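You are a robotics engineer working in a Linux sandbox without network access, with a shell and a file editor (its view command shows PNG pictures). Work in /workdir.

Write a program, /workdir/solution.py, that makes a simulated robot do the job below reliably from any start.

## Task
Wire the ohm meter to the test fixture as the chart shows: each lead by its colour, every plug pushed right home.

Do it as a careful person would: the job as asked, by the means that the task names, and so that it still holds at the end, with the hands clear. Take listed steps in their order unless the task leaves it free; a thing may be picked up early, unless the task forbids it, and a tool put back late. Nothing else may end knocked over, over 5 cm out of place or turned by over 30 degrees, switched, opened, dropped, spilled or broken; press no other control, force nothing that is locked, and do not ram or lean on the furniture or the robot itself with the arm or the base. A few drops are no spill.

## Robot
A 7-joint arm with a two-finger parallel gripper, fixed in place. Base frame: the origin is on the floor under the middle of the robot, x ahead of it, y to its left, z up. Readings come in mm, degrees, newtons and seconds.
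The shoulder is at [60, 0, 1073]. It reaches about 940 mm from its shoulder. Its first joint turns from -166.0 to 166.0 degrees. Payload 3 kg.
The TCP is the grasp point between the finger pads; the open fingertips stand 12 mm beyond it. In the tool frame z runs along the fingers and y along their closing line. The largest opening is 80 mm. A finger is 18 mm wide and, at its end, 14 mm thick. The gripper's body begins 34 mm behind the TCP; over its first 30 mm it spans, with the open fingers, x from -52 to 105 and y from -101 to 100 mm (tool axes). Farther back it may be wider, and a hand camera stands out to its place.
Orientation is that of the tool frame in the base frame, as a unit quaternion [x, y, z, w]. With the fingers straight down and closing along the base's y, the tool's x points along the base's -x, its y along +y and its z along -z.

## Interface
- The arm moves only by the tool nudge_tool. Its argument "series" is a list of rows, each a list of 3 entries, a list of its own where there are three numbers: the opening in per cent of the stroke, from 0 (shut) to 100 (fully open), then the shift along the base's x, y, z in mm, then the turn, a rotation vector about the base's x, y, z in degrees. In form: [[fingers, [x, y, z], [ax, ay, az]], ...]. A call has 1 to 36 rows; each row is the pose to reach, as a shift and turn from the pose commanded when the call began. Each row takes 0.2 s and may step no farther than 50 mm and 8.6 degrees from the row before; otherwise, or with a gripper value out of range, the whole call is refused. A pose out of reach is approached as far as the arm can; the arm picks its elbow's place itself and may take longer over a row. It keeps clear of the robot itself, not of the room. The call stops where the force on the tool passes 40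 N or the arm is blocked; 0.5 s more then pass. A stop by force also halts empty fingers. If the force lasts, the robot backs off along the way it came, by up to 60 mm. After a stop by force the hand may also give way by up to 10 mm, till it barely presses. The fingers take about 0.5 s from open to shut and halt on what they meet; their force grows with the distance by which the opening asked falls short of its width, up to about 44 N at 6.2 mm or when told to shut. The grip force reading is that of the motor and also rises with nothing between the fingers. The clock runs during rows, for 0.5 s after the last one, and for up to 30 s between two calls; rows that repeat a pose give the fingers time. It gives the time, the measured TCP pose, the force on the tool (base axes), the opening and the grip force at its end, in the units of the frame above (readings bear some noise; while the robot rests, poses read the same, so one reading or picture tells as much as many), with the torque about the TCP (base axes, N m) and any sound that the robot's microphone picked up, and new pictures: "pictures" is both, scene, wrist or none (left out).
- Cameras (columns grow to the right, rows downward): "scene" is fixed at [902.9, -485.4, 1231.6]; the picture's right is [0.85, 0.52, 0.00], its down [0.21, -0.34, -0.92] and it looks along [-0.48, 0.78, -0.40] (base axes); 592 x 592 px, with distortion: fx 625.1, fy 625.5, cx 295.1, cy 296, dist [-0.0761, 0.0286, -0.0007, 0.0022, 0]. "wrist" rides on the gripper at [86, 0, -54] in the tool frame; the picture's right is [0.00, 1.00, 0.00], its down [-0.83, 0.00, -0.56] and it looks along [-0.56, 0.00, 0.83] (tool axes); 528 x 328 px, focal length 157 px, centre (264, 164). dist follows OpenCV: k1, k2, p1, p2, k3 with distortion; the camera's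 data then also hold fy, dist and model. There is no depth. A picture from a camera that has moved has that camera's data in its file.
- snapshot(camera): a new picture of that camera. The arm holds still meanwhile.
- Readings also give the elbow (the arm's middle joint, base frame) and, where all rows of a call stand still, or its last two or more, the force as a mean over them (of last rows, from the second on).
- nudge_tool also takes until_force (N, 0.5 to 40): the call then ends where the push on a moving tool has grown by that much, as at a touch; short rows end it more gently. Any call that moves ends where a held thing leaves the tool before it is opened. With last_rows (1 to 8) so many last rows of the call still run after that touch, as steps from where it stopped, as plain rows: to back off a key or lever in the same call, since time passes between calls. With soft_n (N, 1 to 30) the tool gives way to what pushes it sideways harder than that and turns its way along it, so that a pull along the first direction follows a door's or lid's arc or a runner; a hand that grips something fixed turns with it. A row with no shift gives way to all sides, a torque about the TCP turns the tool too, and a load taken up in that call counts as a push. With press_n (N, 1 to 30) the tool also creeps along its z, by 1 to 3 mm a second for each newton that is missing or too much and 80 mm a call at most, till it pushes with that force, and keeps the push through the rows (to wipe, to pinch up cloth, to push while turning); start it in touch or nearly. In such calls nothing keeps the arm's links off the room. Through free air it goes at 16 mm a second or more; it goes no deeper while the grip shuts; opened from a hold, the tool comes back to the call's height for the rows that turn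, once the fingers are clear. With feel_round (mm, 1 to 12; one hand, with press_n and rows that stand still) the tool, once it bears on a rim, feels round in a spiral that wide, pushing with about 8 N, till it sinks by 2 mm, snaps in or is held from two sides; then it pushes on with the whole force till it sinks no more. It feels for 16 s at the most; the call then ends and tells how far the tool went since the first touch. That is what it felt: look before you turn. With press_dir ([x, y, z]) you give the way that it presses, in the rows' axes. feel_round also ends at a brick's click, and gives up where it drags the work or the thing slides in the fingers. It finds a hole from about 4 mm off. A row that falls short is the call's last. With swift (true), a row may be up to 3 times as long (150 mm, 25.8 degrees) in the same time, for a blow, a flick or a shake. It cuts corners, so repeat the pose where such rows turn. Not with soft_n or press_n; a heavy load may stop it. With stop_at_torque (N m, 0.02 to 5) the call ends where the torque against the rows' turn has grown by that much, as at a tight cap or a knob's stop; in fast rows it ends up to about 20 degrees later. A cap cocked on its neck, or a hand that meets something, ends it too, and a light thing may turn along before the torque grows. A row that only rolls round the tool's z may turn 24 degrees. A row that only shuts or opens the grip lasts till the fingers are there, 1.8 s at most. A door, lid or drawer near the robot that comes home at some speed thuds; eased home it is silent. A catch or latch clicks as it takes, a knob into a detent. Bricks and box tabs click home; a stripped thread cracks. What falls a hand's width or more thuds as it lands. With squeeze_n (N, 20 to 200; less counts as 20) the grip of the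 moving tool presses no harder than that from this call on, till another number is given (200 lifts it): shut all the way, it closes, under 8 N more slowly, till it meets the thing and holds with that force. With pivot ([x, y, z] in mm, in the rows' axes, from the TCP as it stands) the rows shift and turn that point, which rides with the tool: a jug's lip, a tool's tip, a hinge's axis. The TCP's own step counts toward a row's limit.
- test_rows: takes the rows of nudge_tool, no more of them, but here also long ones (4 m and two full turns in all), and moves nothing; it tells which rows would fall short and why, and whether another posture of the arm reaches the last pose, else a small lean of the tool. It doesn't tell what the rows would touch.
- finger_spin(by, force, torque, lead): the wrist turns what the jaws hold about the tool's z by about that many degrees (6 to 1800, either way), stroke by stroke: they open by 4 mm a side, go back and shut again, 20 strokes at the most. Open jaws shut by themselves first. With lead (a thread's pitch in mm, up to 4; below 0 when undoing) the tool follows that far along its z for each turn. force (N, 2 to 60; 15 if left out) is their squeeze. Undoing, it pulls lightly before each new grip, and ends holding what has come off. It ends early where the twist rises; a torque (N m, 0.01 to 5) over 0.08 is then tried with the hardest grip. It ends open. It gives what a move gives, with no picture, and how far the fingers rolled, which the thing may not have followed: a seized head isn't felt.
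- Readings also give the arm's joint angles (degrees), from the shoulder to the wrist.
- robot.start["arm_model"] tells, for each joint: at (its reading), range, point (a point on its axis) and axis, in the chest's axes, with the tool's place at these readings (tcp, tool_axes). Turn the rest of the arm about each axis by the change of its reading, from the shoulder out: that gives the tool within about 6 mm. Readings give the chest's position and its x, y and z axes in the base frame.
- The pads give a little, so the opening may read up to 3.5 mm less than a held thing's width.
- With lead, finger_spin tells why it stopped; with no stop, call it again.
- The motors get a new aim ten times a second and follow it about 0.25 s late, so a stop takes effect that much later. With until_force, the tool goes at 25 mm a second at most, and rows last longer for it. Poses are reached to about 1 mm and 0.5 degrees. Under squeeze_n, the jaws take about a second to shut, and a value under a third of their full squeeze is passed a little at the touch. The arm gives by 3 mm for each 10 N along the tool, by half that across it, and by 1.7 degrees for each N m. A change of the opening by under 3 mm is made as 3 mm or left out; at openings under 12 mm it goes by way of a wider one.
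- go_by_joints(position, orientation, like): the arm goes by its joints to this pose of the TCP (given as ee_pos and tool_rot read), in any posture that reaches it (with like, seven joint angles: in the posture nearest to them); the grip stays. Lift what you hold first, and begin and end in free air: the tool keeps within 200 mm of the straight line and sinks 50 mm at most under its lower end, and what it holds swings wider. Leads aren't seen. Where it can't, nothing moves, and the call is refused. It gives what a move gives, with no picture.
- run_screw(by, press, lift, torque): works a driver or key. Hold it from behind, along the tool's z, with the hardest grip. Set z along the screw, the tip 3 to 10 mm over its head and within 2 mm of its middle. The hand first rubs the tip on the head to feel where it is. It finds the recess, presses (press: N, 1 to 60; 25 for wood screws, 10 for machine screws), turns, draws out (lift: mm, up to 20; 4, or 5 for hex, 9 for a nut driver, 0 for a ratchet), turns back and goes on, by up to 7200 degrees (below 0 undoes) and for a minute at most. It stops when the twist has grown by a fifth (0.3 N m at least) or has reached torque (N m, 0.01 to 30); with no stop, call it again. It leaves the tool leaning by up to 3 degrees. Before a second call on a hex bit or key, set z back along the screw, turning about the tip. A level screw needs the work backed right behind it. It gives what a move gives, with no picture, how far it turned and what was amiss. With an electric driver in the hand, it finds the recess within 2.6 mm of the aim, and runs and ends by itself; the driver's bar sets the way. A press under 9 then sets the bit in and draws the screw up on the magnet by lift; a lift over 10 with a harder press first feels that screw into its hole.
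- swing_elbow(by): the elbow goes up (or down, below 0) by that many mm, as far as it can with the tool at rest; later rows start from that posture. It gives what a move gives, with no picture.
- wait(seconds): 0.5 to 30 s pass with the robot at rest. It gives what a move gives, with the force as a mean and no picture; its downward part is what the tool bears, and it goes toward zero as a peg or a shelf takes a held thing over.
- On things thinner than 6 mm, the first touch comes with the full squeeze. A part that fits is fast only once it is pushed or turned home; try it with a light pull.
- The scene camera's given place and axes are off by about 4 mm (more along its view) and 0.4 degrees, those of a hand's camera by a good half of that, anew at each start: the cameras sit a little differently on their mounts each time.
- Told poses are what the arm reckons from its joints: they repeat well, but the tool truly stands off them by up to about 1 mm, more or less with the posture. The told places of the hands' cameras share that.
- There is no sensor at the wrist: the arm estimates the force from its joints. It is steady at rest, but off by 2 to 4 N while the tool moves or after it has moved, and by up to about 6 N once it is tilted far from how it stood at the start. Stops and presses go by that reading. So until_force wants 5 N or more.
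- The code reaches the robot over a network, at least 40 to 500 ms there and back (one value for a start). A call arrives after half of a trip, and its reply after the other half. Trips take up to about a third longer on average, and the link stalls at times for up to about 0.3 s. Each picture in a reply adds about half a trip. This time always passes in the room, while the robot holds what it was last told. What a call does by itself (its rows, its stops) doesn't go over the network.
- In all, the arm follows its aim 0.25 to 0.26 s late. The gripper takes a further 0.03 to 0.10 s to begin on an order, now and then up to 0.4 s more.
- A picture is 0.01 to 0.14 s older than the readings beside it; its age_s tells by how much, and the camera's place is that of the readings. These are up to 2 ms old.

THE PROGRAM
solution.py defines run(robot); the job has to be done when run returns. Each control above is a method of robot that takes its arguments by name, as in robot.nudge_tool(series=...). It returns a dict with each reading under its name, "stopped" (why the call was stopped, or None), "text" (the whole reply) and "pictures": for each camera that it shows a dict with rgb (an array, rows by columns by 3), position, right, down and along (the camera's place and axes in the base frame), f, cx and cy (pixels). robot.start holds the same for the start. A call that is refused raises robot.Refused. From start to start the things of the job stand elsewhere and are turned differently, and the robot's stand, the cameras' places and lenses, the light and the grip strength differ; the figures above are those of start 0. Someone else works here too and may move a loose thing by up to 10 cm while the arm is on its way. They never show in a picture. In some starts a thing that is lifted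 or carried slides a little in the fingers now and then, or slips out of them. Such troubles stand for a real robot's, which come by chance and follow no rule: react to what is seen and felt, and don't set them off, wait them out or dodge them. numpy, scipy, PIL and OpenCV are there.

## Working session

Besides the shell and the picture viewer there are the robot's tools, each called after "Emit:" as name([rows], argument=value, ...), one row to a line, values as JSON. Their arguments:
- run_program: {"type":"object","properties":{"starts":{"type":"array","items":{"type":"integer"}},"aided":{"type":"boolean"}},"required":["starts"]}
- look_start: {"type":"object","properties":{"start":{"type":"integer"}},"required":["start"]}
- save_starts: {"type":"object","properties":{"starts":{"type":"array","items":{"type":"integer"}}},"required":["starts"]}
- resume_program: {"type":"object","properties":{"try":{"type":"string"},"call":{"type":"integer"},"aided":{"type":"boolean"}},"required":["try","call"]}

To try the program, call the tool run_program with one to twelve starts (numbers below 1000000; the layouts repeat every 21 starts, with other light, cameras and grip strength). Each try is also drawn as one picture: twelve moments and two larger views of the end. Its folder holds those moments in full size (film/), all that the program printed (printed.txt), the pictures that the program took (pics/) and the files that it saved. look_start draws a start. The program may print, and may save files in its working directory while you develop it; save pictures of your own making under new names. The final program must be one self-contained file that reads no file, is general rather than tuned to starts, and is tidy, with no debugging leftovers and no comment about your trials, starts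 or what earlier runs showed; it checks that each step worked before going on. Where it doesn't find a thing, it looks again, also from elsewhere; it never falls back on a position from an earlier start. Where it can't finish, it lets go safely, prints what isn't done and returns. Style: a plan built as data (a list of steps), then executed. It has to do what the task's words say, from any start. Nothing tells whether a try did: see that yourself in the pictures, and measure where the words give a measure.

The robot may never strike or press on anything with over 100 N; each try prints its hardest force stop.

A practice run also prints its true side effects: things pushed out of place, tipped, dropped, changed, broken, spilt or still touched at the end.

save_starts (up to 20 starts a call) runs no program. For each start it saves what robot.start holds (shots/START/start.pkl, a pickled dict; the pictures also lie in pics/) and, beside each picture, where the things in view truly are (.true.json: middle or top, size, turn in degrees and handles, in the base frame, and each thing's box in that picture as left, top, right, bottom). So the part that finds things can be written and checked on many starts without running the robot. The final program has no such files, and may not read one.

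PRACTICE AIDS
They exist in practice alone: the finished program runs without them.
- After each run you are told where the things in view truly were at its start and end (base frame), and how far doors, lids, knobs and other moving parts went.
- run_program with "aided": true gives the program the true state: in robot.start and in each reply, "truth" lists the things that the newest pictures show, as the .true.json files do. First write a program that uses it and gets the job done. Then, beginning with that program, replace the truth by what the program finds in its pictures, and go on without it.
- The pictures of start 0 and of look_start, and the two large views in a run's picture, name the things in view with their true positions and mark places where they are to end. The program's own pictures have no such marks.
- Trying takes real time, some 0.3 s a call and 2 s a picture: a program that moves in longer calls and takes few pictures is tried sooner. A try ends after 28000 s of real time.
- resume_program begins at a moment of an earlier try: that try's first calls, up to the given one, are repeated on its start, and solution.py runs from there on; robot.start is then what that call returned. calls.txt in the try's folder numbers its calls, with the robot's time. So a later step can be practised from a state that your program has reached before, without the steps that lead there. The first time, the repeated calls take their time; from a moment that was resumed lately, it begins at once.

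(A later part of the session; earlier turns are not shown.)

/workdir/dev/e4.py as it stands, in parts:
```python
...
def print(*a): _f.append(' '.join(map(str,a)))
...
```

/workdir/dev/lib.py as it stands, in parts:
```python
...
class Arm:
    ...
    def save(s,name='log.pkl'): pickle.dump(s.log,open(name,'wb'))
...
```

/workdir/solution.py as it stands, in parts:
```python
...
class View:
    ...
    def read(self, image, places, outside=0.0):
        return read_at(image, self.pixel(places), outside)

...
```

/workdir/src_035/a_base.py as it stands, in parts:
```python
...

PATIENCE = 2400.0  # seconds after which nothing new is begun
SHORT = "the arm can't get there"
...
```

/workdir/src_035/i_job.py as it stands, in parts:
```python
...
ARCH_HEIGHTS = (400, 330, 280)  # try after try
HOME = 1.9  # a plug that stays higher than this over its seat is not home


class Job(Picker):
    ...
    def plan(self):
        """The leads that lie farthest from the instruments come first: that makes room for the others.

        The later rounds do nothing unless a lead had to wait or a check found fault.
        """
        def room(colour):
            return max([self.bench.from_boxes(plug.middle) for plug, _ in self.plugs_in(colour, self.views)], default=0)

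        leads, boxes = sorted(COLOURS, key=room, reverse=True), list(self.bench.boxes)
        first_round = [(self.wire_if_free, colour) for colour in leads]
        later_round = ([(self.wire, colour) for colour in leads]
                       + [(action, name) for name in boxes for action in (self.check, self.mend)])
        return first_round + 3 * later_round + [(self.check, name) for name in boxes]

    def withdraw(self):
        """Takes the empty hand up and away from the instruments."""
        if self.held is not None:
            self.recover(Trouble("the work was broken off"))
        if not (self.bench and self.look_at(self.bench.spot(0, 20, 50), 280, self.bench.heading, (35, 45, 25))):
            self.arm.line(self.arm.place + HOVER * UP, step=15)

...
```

```bash
cd /workdir; python3 - <<'E'
p='src/i_job.py'; s=open(p).read()
old=s[s.index("        first_round = [(self.wire_if_free"):s.index("    def withdraw(self):")]
new='''        first_round = [(self.wire_if_free, colour) for colour in leads]
        wiring = [(self.wire, colour) for colour in leads]
        mending = [(action, name) for name in boxes for action in (self.check, self.mend)]
        return first_round + ROUNDS * (wiring + mending) + wiring + [(self.check, name) for name in boxes]

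'''
s=s.replace(old,new)
s=s.replace("HOME = 1.9  # a plug that stays higher than this over its seat is not home\n","HOME = 1.9  # a plug that stays higher than this over its seat is not home\nROUNDS = 6  # of checking and mending, at the most\n")
open(p,'w').write(s)
p='src/a_base.py'; s=open(p).read()
assert "PATIENCE = 2400.0" in s
open(p,'w').write(s.replace("PATIENCE = 2400.0","PATIENCE = 1900.0"))
E
python3 dev/build.py final; python3 dev/lint.py; diff final_036.py solution.py; python3 - <<'E'
import solution as S, types
j=S.Job.__new__(S.Job); j.views=[]; j.plugs_in=lambda c,v:[]; j.bench=types.SimpleNamespace(boxes={'meter':0,'fixture':1})
P=j.plan(); print(len(P),[(a.__name__,s) for a,s in P[-11:]])
E
cp solution.py final_038.py
```

```text
1786 lines
undefined set()
long []
41c41
< PATIENCE = 2400.0  # seconds after which nothing new is begun
---
> PATIENCE = 1900.0  # seconds after which nothing new is begun
1405a1406
> ROUNDS = 6  # of checking and mending, at the most
1750,1752c1751,1753
<         later_round = ([(self.wire, colour) for colour in leads]
<                        + [(action, name) for name in boxes for action in (self.check, self.mend)])
<         return first_round + 3 * later_round + [(self.check, name) for name in boxes]
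---
>         wiring = [(self.wire, colour) for colour in leads]
>         mending = [(action, name) for name in boxes for action in (self.check, self.mend)]
>         return first_round + ROUNDS * (wiring + mending) + wiring + [(self.check, name) for name in boxes]
66 [('check', 'meter'), ('mend', 'meter'), ('check', 'fixture'), ('mend', 'fixture'), ('wire', 'red'), ('wire', 'yellow'), ('wire', 'blue'), ('wire', 'black'), ('wire', 'green'), ('check', 'meter'), ('check', 'fixture')]
```

Emit:
run_program(starts=[108,119,120,121,122,123,124,125,126,127,128,129])

```text
start 108: the program ran to its end; ended at 1172 s after 544 calls; force stops 0; side effects: none; picture: runs/038_start108/film.png
truly, at the start (base frame, mm): red lead middle [265.0, 606.0, 742.0]; red plug middle [388.0, 521.0, 746.0], turned -121.0 degrees; red plug middle [361.0, 491.0, 746.0], turned -127.0 degrees; yellow lead middle [400.0, 222.0, 730.0]; yellow plug middle [326.0, 351.0, 746.0], turned 18.0 degrees; yellow plug middle [364.0, 364.0, 746.0], turned 18.0 degrees; blue lead middle [712.0, 303.0, 742.0]; blue plug middle [704.0, 153.0, 746.0], turned 177.0 degrees; blue plug middle [664.0, 161.0, 746.0], turned -170.0 degrees; black lead middle [179.0, 545.0, 742.0]; black plug middle [304.0, 463.0, 746.0], turned 25.0 degrees; black plug middle [278.0, 433.0, 746.0], turned -118.0 degrees; green lead middle [519.0, 318.0, 742.0]; green plug middle [399.0, 407.0, 746.0], turned -158.0 degrees; green plug middle [427.0, 436.0, 746.0], turned 58.0 degrees; test fixture middle [586.0, 480.0, 777.0], turned -52.0 degrees
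truly, at the end (base frame, mm): red lead middle [458.0, 556.0, 853.0]; red plug middle [320.0, 680.0, 806.0], turned -179.0 degrees; red plug middle [531.0, 488.0, 806.0], turned -13.0 degrees; yellow lead middle [440.0, 603.0, 830.0]; yellow plug middle [506.0, 519.0, 806.0], turned 13.0 degrees; yellow plug middle [348.0, 652.0, 806.0], turned 109.0 degrees; blue lead middle [515.0, 559.0, 825.0]; blue plug middle [580.0, 425.0, 806.0], turned 63.0 degrees; blue plug middle [376.0, 624.0, 806.0], turned 37.0 degrees; black lead middle [486.0, 517.0, 834.0]; black plug middle [404.0, 595.0, 806.0], turned 39.0 degrees; black plug middle [605.0, 393.0, 806.0], turned -90.0 degrees; green lead middle [562.0, 569.0, 836.0]; green plug middle [556.0, 456.0, 806.0], turned 32.0 degrees; green plug middle [433.0, 567.0, 806.0], turned -36.0 degrees; ohm meter middle [403.0, 651.0, 767.0], turned -45.0 degrees
All ten plugs are home.

start 119: the program ran to its end; ended at 1126 s after 518 calls; force stops 0; side effects: none; picture: runs/038_start119/film.png
truly, at the start (base frame, mm): red lead middle [151.0, 739.0, 743.0]; red plug middle [243.0, 620.0, 746.0], turned -142.0 degrees; red plug middle [208.0, 600.0, 746.0], turned 25.0 degrees; yellow lead middle [467.0, 213.0, 742.0]; yellow plug middle [386.0, 339.0, 746.0], turned -166.0 degrees; yellow plug middle [422.0, 356.0, 746.0], turned -166.0 degrees; blue lead middle [744.0, 314.0, 742.0]; blue plug middle [697.0, 171.0, 746.0], turned 162.0 degrees; blue plug middle [661.0, 189.0, 746.0], turned 174.0 degrees; black lead middle [197.0, 600.0, 742.0]; black plug middle [281.0, 476.0, 746.0], turned -36.0 degrees; black plug middle [245.0, 458.0, 746.0], turned -121.0 degrees; green lead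 middle [540.0, 377.0, 742.0]; green plug middle [408.0, 439.0, 746.0], turned -138.0 degrees; green plug middle [424.0, 475.0, 746.0], turned 73.0 degrees; ohm meter middle [368.0, 686.0, 767.0], turned -45.0 degrees
truly, at the end (base frame, mm): red lead middle [433.0, 660.0, 845.0]; red plug middle [498.0, 523.0, 806.0], turned -136.0 degrees; red plug middle [284.0, 716.0, 806.0], turned 46.0 degrees; yellow lead middle [426.0, 617.0, 832.0]; yellow plug middle [312.0, 687.0, 806.0], turned -174.0 degrees; yellow plug middle [467.0, 549.0, 806.0], turned 54.0 degrees; blue lead middle [479.0, 558.0, 824.0]; blue plug middle [341.0, 659.0, 806.0], turned -126.0 degrees; blue plug middle [560.0, 472.0, 806.0], turned 46.0 degrees; black lead middle [486.0, 583.0, 824.0]; black plug middle [369.0, 631.0, 806.0], turned 41.0 degrees; black plug middle [591.0, 447.0, 806.0], turned -147.0 degrees; green lead middle [489.0, 626.0, 831.0]; green plug middle [398.0, 603.0, 806.0], turned 153.0 degrees; green plug middle [529.0, 498.0, 806.0], turned -127.0 degrees; ohm meter middle [368.0, 686.0, 767.0], turned -45.0 degrees
All ten plugs are home.

start 120: the program ran to its end; ended at 1005 s after 458 calls; force stops 0; side effects: none; picture: runs/038_start120/film.png
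truly, at the start (base frame, mm): red lead middle [33.0, 706.0, 743.0]; red plug middle [155.0, 614.0, 746.0], turned 11.0 degrees; red plug middle [134.0, 604.0, 746.0], turned 117.0 degrees; yellow lead middle [391.0, 267.0, 742.0]; yellow plug middle [261.0, 341.0, 746.0], turned -139.0 degrees; yellow plug middle [285.0, 373.0, 746.0], turned -136.0 degrees; blue lead middle [661.0, 364.0, 742.0]; blue plug middle [594.0, 229.0, 746.0], turned 154.0 degrees; blue plug middle [561.0, 252.0, 746.0], turned 166.0 degrees; black lead middle [80.0, 597.0, 743.0]; black plug middle [194.0, 503.0, 746.0], turned 37.0 degrees; black plug middle [167.0, 473.0, 746.0], turned 43.0 degrees; green lead middle [470.0, 362.0, 742.0]; green plug middle [350.0, 452.0, 746.0], turned -158.0 degrees; green plug middle [378.0, 480.0, 746.0], turned 58.0 degrees; test fixture middle [505.0, 537.0, 777.0], turned -49.0 degrees
truly, at the end (base frame, mm): red lead middle [333.0, 647.0, 830.0]; red plug middle [214.0, 716.0, 806.0], turned 33.0 degrees; red plug middle [450.0, 542.0, 806.0], turned 12.0 degrees; yellow lead middle [353.0, 650.0, 832.0]; yellow plug middle [242.0, 687.0, 806.0], turned -124.0 degrees; yellow plug middle [424.0, 572.0, 806.0], turned 43.0 degrees; blue lead middle [409.0, 564.0, 831.0]; blue plug middle [270.0, 659.0, 806.0], turned -131.0 degrees; blue plug middle [503.0, 482.0, 806.0], turned 43.0 degrees; black lead middle [410.0, 566.0, 828.0]; black plug middle [298.0, 631.0, 806.0], turned 40.0 degrees; black plug middle [529.0, 451.0, 806.0], turned -147.0 degrees; green lead middle [477.0, 593.0, 846.0]; green plug middle [327.0, 602.0, 806.0], turned 57.0 degrees; green plug middle [477.0, 512.0, 806.0], turned -39.0 degrees; ohm meter middle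 [297.0, 686.0, 767.0], turned -45.0 degrees
All ten plugs are home.

start 121: the program ran to its end; ended at 1140 s after 544 calls; force stops 0; side effects: none; picture: runs/038_start121/film.png
truly, at the start (base frame, mm): red lead middle [232.0, 538.0, 742.0]; red plug middle [355.0, 453.0, 746.0], turned -121.0 degrees; red plug middle [328.0, 423.0, 746.0], turned -127.0 degrees; yellow lead middle [487.0, 143.0, 742.0]; yellow plug middle [374.0, 241.0, 746.0], turned -152.0 degrees; yellow plug middle [403.0, 267.0, 746.0], turned -151.0 degrees; blue lead middle [746.0, 273.0, 742.0]; blue plug middle [682.0, 137.0, 746.0], turned 155.0 degrees; blue plug middle [649.0, 158.0, 746.0], turned 168.0 degrees; black lead middle [121.0, 518.0, 742.0]; black plug middle [249.0, 440.0, 746.0], turned 27.0 degrees; black plug middle [223.0, 409.0, 746.0], turned -117.0 degrees; green lead middle [447.0, 287.0, 742.0]; green plug middle [299.0, 310.0, 746.0], turned -131.0 degrees; green plug middle [310.0, 349.0, 746.0], turned 106.0 degrees; ohm meter middle [403.0, 580.0, 767.0], turned -45.0 degrees
truly, at the end (base frame, mm): red lead middle [460.0, 497.0, 841.0]; red plug middle [530.0, 411.0, 806.0], turned 177.0 degrees; red plug middle [320.0, 609.0, 806.0], turned -41.0 degrees; yellow lead middle [480.0, 562.0, 832.0]; yellow plug middle [499.0, 436.0, 806.0], turned 55.0 degrees; yellow plug middle [348.0, 581.0, 806.0], turned 14.0 degrees; blue lead middle [521.0, 503.0, 853.0]; blue plug middle [376.0, 553.0, 806.0], turned -153.0 degrees; blue plug middle [593.0, 362.0, 806.0], turned 53.0 degrees; black lead middle [545.0, 475.0, 843.0]; black plug middle [625.0, 337.0, 806.0], turned -179.0 degrees; black plug middle [404.0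, 525.0, 806.0], turned 36.0 degrees; green lead middle [516.0, 446.0, 827.0]; green plug middle [433.0, 496.0, 806.0], turned 41.0 degrees; green plug middle [562.0, 386.0, 806.0], turned -8.0 degrees; ohm meter middle [403.0, 580.0, 767.0], turned -45.0 degrees
All ten plugs are home.

start 122: the program ran to its end; ended at 1256 s after 611 calls; force stops 0; side effects: none; picture: runs/038_start122/film.png
truly, at the start (base frame, mm): red lead middle [270.0, 630.0, 742.0]; red plug middle [367.0, 513.0, 746.0], turned -147.0 degrees; red plug middle [330.0, 497.0, 746.0], turned -153.0 degrees; yellow lead middle [491.0, 249.0, 742.0]; yellow plug middle [361.0, 327.0, 746.0], turned -126.0 degrees; yellow plug middle [390.0, 357.0, 746.0], turned -137.0 degrees; blue lead middle [772.0, 341.0, 742.0]; blue plug middle [766.0, 191.0, 746.0], turned -168.0 degrees; blue plug middle [727.0, 198.0, 746.0], turned -130.0 degrees; black lead middle [154.0, 516.0, 742.0]; black plug middle [281.0, 435.0, 746.0], turned 26.0 degrees; black plug middle [255.0, 405.0, 746.0], turned -118.0 degrees; green lead middle [598.0, 265.0, 742.0]; green plug middle [475.0, 348.0, 746.0], turned -150.0 degrees; green plug middle [501.0, 381.0, 746.0], turned 76.0 degrees; ohm meter middle [438.0, 615.0, 767.0], turned -45.0 degrees
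truly, at the end (base frame, mm): red lead middle [481.0, 573.0, 856.0]; red plug middle [550.0, 440.0, 806.0], turned 84.0 degrees; red plug middle [355.0, 645.0, 806.0], turned -15.0 degrees; yellow lead middle [481.0, 558.0, 835.0]; yellow plug middle [521.0, 467.0, 806.0], turned -176.0 degrees; yellow plug middle [383.0, 617.0, 806.0], turned 37.0 degrees; blue lead middle [534.0, 530.0, 842.0]; blue plug middle [608.0, 385.0, 806.0], turned 53.0 degrees; blue plug middle [411.0, 588.0, 806.0], turned -129.0 degrees; black lead middle [525.0, 485.0, 827.0]; black plug middle [440.0, 560.0, 806.0], turned 44.0 degrees; black plug middle [638.0, 358.0, 806.0], turned -141.0 degrees; green lead middle [568.0, 542.0, 832.0]; green plug middle [468.0, 532.0, 806.0], turned 144.0 degrees; green plug middle [579.0, 413.0, 806.0], turned -124.0 degrees; test fixture middle [605.0, 440.0, 777.0], turned -43.0 degrees
Setback: there is no way to the blue lead
All ten plugs are home.

start 123: the program ran to its end; ended at 1274 s after 601 calls; force stops 0; side effects: none; picture: runs/038_start123/film.png
truly, at the start (base frame, mm): red lead middle [172.0, 636.0, 742.0]; red plug middle [288.0, 541.0, 746.0], turned -125.0 degrees; red plug middle [259.0, 514.0, 746.0], turned -132.0 degrees; yellow lead middle [457.0, 267.0, 742.0]; yellow plug middle [314.0, 312.0, 746.0], turned -125.0 degrees; yellow plug middle [331.0, 348.0, 746.0], turned -122.0 degrees; blue lead middle [721.0, 275.0, 742.0]; blue plug middle [679.0, 131.0, 746.0], turned 164.0 degrees; blue plug middle [643.0, 147.0, 746.0], turned 177.0 degrees; black lead middle [150.0, 523.0, 742.0]; black plug middle [254.0, 415.0, 746.0], turned 13.0 degrees; black plug middle [222.0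, 392.0, 746.0], turned -131.0 degrees; green lead middle [539.0, 303.0, 742.0]; green plug middle [398.0, 354.0, 746.0], turned -155.0 degrees; green plug middle [417.0, 390.0, 746.0], turned 81.0 degrees; ohm meter middle [368.0, 615.0, 767.0], turned -45.0 degrees
truly, at the end (base frame, mm): red lead middle [435.0, 515.0, 856.0]; red plug middle [284.0, 645.0, 806.0], turned -175.0 degrees; red plug middle [498.0, 451.0, 806.0], turned 5.0 degrees; yellow lead middle [427.0, 545.0, 831.0]; yellow plug middle [312.0, 617.0, 806.0], turned -172.0 degrees; yellow plug middle [468.0, 479.0, 806.0], turned 41.0 degrees; blue lead middle [475.0, 493.0, 837.0]; blue plug middle [341.0, 588.0, 806.0], turned -127.0 degrees; blue plug middle [556.0, 397.0, 806.0], turned 48.0 degrees; black lead middle [524.0, 514.0, 821.0]; black plug middle [369.0, 560.0, 806.0], turned 33.0 degrees; black plug middle [585.0, 369.0, 806.0], turned -147.0 degrees; green lead middle [513.0, 547.0, 832.0]; green plug middle [397.0, 532.0, 806.0], turned 147.0 degrees; green plug middle [527.0, 424.0, 806.0], turned -126.0 degrees; ohm meter middle [368.0, 615.0, 767.0], turned -45.0 degrees
All ten plugs are home.

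start 124: the program ran to its end; ended at 1289 s after 580 calls; force stops 0; side effects: none; picture: runs/038_start124/film.png
truly, at the start (base frame, mm): red lead middle [210.0, 570.0, 742.0]; red plug middle [328.0, 478.0, 746.0], turned -124.0 degrees; red plug middle [299.0, 450.0, 746.0], turned -130.0 degrees; yellow lead middle [457.0, 174.0, 742.0]; yellow plug middle [359.0, 288.0, 746.0], turned -164.0 degrees; yellow plug middle [393.0, 309.0, 746.0], turned -161.0 degrees; blue lead middle [764.0, 165.0, 742.0]; blue plug middle [627.0, 104.0, 746.0], turned 115.0 degrees; blue plug middle [616.0, 142.0, 746.0], turned 127.0 degrees; black lead middle [107.0, 511.0, 742.0]; black plug middle [236.0, 436.0, 746.0], turned 28.0 degrees; black plug middle [212.0, 404.0, 746.0], turned -115.0 degrees; green lead middle [435.0, 253.0, 743.0]; green plug middle [340.0, 370.0, 746.0], turned 34.0 degrees; green plug middle [374.0, 390.0, 746.0], turned -176.0 degrees
truly, at the end (base frame, mm): red lead middle [425.0, 589.0, 850.0]; red plug middle [491.0, 434.0, 806.0], turned 36.0 degrees; red plug middle [284.0, 645.0, 806.0], turned -26.0 degrees; yellow lead middle [438.0, 587.0, 833.0]; yellow plug middle [465.0, 465.0, 806.0], turned 48.0 degrees; yellow plug middle [312.0, 617.0, 806.0], turned 10.0 degrees; blue lead middle [474.0, 513.0, 829.0]; blue plug middle [542.0, 372.0, 806.0], turned 69.0 degrees; blue plug middle [341.0, 588.0, 806.0], turned 37.0 degrees; black lead middle [457.0, 481.0, 833.0]; black plug middle [369.0, 560.0, 806.0], turned 43.0 degrees; black plug middle [567.0, 342.0, 806.0], turned -141.0 degrees; green lead middle [522.0, 522.0, 828.0]; green plug middle [516.0, 403.0, 806.0], turned 34.0 degrees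; green plug middle [397.0, 532.0, 806.0], turned 0.0 degrees; test fixture middle [546.0, 427.0, 777.0], turned -50.0 degrees
All ten plugs are home.

start 125: the program ran to its end; ended at 1318 s after 629 calls; force stops 0; side effects: none; picture: runs/038_start125/film.png
truly, at the start (base frame, mm): red lead middle [163.0, 540.0, 742.0]; red plug middle [309.0, 507.0, 746.0], turned -97.0 degrees; red plug middle [295.0, 469.0, 746.0], turned -106.0 degrees; yellow lead middle [456.0, 100.0, 732.0]; yellow plug middle [381.0, 229.0, 746.0], turned 20.0 degrees; yellow plug middle [419.0, 242.0, 746.0], turned 20.0 degrees; blue lead middle [736.0, 183.0, 742.0]; blue plug middle [690.0, 40.0, 746.0], turned 163.0 degrees; blue plug middle [654.0, 57.0, 746.0], turned 175.0 degrees; black lead middle [277.0, 519.0, 744.0]; black plug middle [380.0, 413.0, 746.0], turned -38.0 degrees; black plug middle [348.0, 390.0, 746.0], turned 21.0 degrees; green lead middle [592.0, 227.0, 742.0]; green plug middle [457.0, 293.0, 746.0], turned -148.0 degrees; green plug middle [480.0, 327.0, 746.0], turned 69.0 degrees
truly, at the end (base frame, mm): red lead middle [466.0, 512.0, 850.0]; red plug middle [320.0, 610.0, 806.0], turned -138.0 degrees; red plug middle [527.0, 404.0, 806.0], turned 44.0 degrees; yellow lead middle [441.0, 512.0, 834.0]; yellow plug middle [348.0, 581.0, 806.0], turned -123.0 degrees; yellow plug middle [497.0, 431.0, 806.0], turned 110.0 degrees; blue lead middle [507.0, 489.0, 828.0]; blue plug middle [586.0, 350.0, 806.0], turned 76.0 degrees; blue plug middle [376.0, 553.0, 806.0], turned 37.0 degrees; black lead middle [565.0, 459.0, 831.0]; black plug middle [615.0, 323.0, 806.0], turned 117.0 degrees; black plug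 middle [404.0, 525.0, 806.0], turned 29.0 degrees; green lead middle [541.0, 505.0, 827.0]; green plug middle [433.0, 496.0, 806.0], turned 144.0 degrees; green plug middle [556.0, 377.0, 806.0], turned -120.0 degrees; test fixture middle [582.0, 405.0, 777.0], turned -42.0 degrees
All ten plugs are home.

start 126: the program ran to its end; ended at 1199 s after 531 calls; force stops 0; side effects: none; picture: runs/038_start126/film.png
truly, at the start (base frame, mm): red lead middle [237.0, 451.0, 742.0]; red plug middle [384.0, 425.0, 746.0], turned -96.0 degrees; red plug middle [372.0, 387.0, 746.0], turned -102.0 degrees; yellow lead middle [526.0, 103.0, 742.0]; yellow plug middle [408.0, 195.0, 746.0], turned -150.0 degrees; yellow plug middle [437.0, 223.0, 746.0], turned -146.0 degrees; blue lead middle [719.0, 187.0, 742.0]; blue plug middle [686.0, 41.0, 746.0], turned 176.0 degrees; blue plug middle [648.0, 54.0, 746.0], turned -144.0 degrees; black lead middle [214.0, 353.0, 738.0]; black plug middle [359.0, 320.0, 746.0], turned 70.0 degrees; black plug middle [346.0, 282.0, 746.0], turned 70.0 degrees; green lead middle [578.0, 228.0, 742.0]; green plug middle [443.0, 292.0, 746.0], turned -139.0 degrees; green plug middle [465.0, 326.0, 746.0], turned 79.0 degrees; ohm meter middle [438.0, 545.0, 767.0], turned -45.0 degrees
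truly, at the end (base frame, mm): red lead middle [508.0, 516.0, 844.0]; red plug middle [574.0, 374.0, 807.0], turned -144.0 degrees; red plug middle [355.0, 574.0, 806.0], turned 29.0 degrees; yellow lead middle [520.0, 523.0, 820.0]; yellow plug middle [552.0, 407.0, 806.0], turned 60.0 degrees; yellow plug middle [383.0, 546.0, 806.0], turned 41.0 degrees; blue lead middle [549.0, 421.0, 825.0]; blue plug middle [411.0, 518.0, 806.0], turned -151.0 degrees; blue plug middle [617.0, 306.0, 806.0], turned 33.0 degrees; black lead middle [529.0, 419.0, 837.0]; black plug middle [440.0, 489.0, 806.0], turned 15.0 degrees; black plug middle [638.0, 273.0, 806.0], turned -118.0 degrees; green lead middle [595.0, 454.0, 833.0]; green plug middle [595.0, 340.0, 806.0], turned 47.0 degrees; green plug middle [468.0, 461.0, 806.0], turned -49.0 degrees; ohm meter middle [438.0, 545.0, 767.0], turned -45.0 degrees
All ten plugs are home.

start 127: the program ran to its end; ended at 1209 s after 542 calls; force stops 0; side effects: none; picture: runs/038_start127/film.png
truly, at the start (base frame, mm): red lead middle [266.0, 556.0, 742.0]; red plug middle [380.0, 459.0, 746.0], turned -126.0 degrees; red plug middle [351.0, 432.0, 746.0], turned -133.0 degrees; yellow lead middle [516.0, 146.0, 744.0]; yellow plug middle [399.0, 243.0, 746.0], turned -118.0 degrees; yellow plug middle [428.0, 264.0, 746.0], turned -139.0 degrees; blue lead middle [755.0, 218.0, 742.0]; blue plug middle [682.0, 87.0, 746.0], turned 151.0 degrees; blue plug middle [650.0, 111.0, 746.0], turned 164.0 degrees; black lead middle [64.0, 527.0, 742.0]; black plug middle [199.0, 464.0, 746.0], turned 50.0 degrees; black plug middle [178.0, 430.0, 746.0], turned -8.0 degrees; green lead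 middle [462.0, 219.0, 743.0]; green plug middle [375.0, 345.0, 746.0], turned 26.0 degrees; green plug middle [416.0, 357.0, 746.0], turned 37.0 degrees
truly, at the end (base frame, mm): red lead middle [452.0, 543.0, 853.0]; red plug middle [500.0, 400.0, 806.0], turned -135.0 degrees; red plug middle [320.0, 610.0, 806.0], turned -22.0 degrees; yellow lead middle [427.0, 510.0, 844.0]; yellow plug middle [348.0, 581.0, 806.0], turned -121.0 degrees; yellow plug middle [472.0, 428.0, 806.0], turned 41.0 degrees; blue lead middle [502.0, 482.0, 830.0]; blue plug middle [556.0, 343.0, 806.0], turned 73.0 degrees; blue plug middle [376.0, 553.0, 806.0], turned 33.0 degrees; black lead middle [488.0, 456.0, 832.0]; black plug middle [404.0, 525.0, 806.0], turned 37.0 degrees; black plug middle [584.0, 314.0, 806.0], turned -136.0 degrees; green lead middle [478.0, 454.0, 830.0]; green plug middle [433.0, 497.0, 806.0], turned 41.0 degrees; green plug middle [528.0, 371.0, 806.0], turned -128.0 degrees; test fixture middle [555.0, 398.0, 777.0], turned -46.0 degrees
All ten plugs are home.

start 128: the program ran to its end; ended at 1298 s after 568 calls; force stops 0; side effects: none; picture: runs/038_start128/film.png
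truly, at the start (base frame, mm): red lead middle [208.0, 635.0, 742.0]; red plug middle [324.0, 542.0, 746.0], turned -125.0 degrees; red plug middle [296.0, 514.0, 746.0], turned -131.0 degrees; yellow lead middle [405.0, 282.0, 742.0]; yellow plug middle [288.0, 375.0, 746.0], turned -148.0 degrees; yellow plug middle [317.0, 403.0, 746.0], turned -145.0 degrees; blue lead middle [701.0, 250.0, 742.0]; blue plug middle [602.0, 137.0, 746.0], turned 139.0 degrees; blue plug middle [576.0, 167.0, 746.0], turned 152.0 degrees; black lead middle [109.0, 537.0, 741.0]; black plug middle [251.0, 489.0, 746.0], turned 63.0 degrees; black plug middle [233.0, 453.0, 746.0], turned 63.0 degrees; green lead middle [535.0, 387.0, 742.0]; green plug middle [392.0, 432.0, 746.0], turned -139.0 degrees; green plug middle [409.0, 468.0, 746.0], turned 77.0 degrees; test fixture middle [556.0, 524.0, 777.0], turned -36.0 degrees
truly, at the end (base frame, mm): red lead middle [423.0, 614.0, 845.0]; red plug middle [284.0, 716.0, 806.0], turned -180.0 degrees; red plug middle [501.0, 517.0, 806.0], turned 54.0 degrees; yellow lead middle [426.0, 609.0, 832.0]; yellow plug middle [312.0, 687.0, 806.0], turned 180.0 degrees; yellow plug middle [469.0, 541.0, 806.0], turned 52.0 degrees; blue lead middle [482.0, 555.0, 827.0]; blue plug middle [341.0, 659.0, 806.0], turned -129.0 degrees; blue plug middle [565.0, 470.0, 806.0], turned 57.0 degrees; black lead middle [515.0, 582.0, 819.0]; black plug middle [369.0, 631.0, 806.0], turned 39.0 degrees; black plug middle [598.0, 446.0, 806.0], turned -138.0 degrees; green lead middle [510.0, 620.0, 832.0]; green plug middle [397.0, 603.0, 806.0], turned 144.0 degrees; green plug middle [533.0, 494.0, 806.0], turned -120.0 degrees; ohm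 meter middle [368.0, 686.0, 767.0], turned -45.0 degrees
All ten plugs are home.

start 129: the program ran to its end; ended at 1263 s after 617 calls; force stops 0; side effects: none; picture: runs/038_start129/film.png
truly, at the start (base frame, mm): red lead middle [265.0, 606.0, 742.0]; red plug middle [388.0, 520.0, 746.0], turned -121.0 degrees; red plug middle [361.0, 491.0, 746.0], turned -127.0 degrees; yellow lead middle [400.0, 222.0, 730.0]; yellow plug middle [326.0, 351.0, 746.0], turned 18.0 degrees; yellow plug middle [364.0, 364.0, 746.0], turned 18.0 degrees; blue lead middle [712.0, 303.0, 742.0]; blue plug middle [704.0, 153.0, 746.0], turned 177.0 degrees; blue plug middle [664.0, 161.0, 746.0], turned -170.0 degrees; black lead middle [179.0, 545.0, 742.0]; black plug middle [304.0, 463.0, 746.0], turned 25.0 degrees; black plug middle [278.0, 433.0, 746.0], turned -118.0 degrees; green lead middle [520.0, 318.0, 742.0]; green plug middle [399.0, 407.0, 746.0], turned -158.0 degrees; green plug middle [427.0, 436.0, 746.0], turned 58.0 degrees
truly, at the end (base frame, mm): red lead middle [443.0, 562.0, 835.0]; red plug middle [320.0, 680.0, 806.0], turned -161.0 degrees; red plug middle [531.0, 488.0, 806.0], turned -15.0 degrees; yellow lead middle [419.0, 592.0, 828.0]; yellow plug middle [506.0, 519.0, 806.0], turned 20.0 degrees; yellow plug middle [348.0, 652.0, 806.0], turned 115.0 degrees; blue lead middle [515.0, 558.0, 828.0]; blue plug middle [581.0, 425.0, 806.0], turned 62.0 degrees; blue plug middle [376.0, 624.0, 806.0], turned 38.0 degrees; black lead middle [487.0, 521.0, 832.0]; black plug middle [405.0, 595.0, 806.0], turned 41.0 degrees; black plug middle [605.0, 393.0, 806.0], turned -92.0 degrees; green lead middle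 [559.0, 569.0, 833.0]; green plug middle [556.0, 456.0, 806.0], turned 47.0 degrees; green plug middle [433.0, 567.0, 806.0], turned -31.0 degrees; ohm meter middle [403.0, 651.0, 767.0], turned -45.0 degrees
All ten plugs are home.
```

```bash
cd /workdir; cmp solution.py runs/038_start129/solution.py && echo "delivered file = tested file"; python3 - <<'E'
from PIL import Image, ImageDraw
import glob
S=[108]+list(range(119,130))
W=Image.new('RGB',(4*340,6*170))
for k,s in enumerate(S):
    ps=sorted(glob.glob(f'runs/038_start{s}/pics/*_wrist.png'))
    for j,p in enumerate((ps[-7],ps[-4])):
        im=Image.open(p).convert('RGB').rotate(180).crop((128,70,400,206)).resize((340,170),Image.LANCZOS)
        ImageDraw.Draw(im).text((3,3),str(s),fill=(255,255,0))
        W.paste(im,((k%2*2+j)*340,k//2*170))
W.save('view/b.png')
E
```

```text
delivered file = tested file
```

View /workdir/view/b.png

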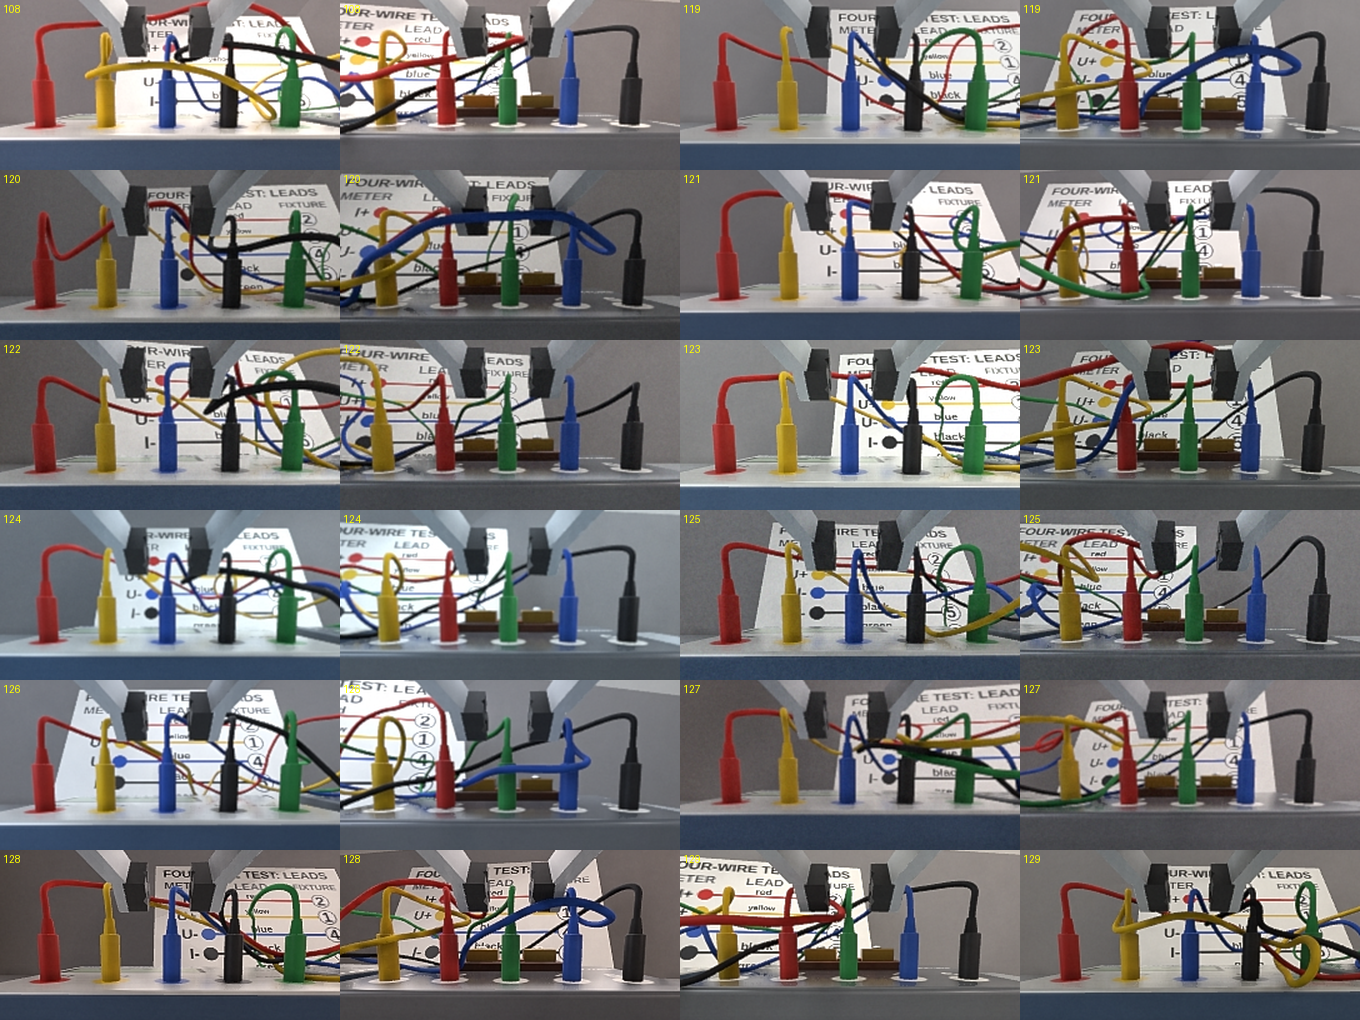

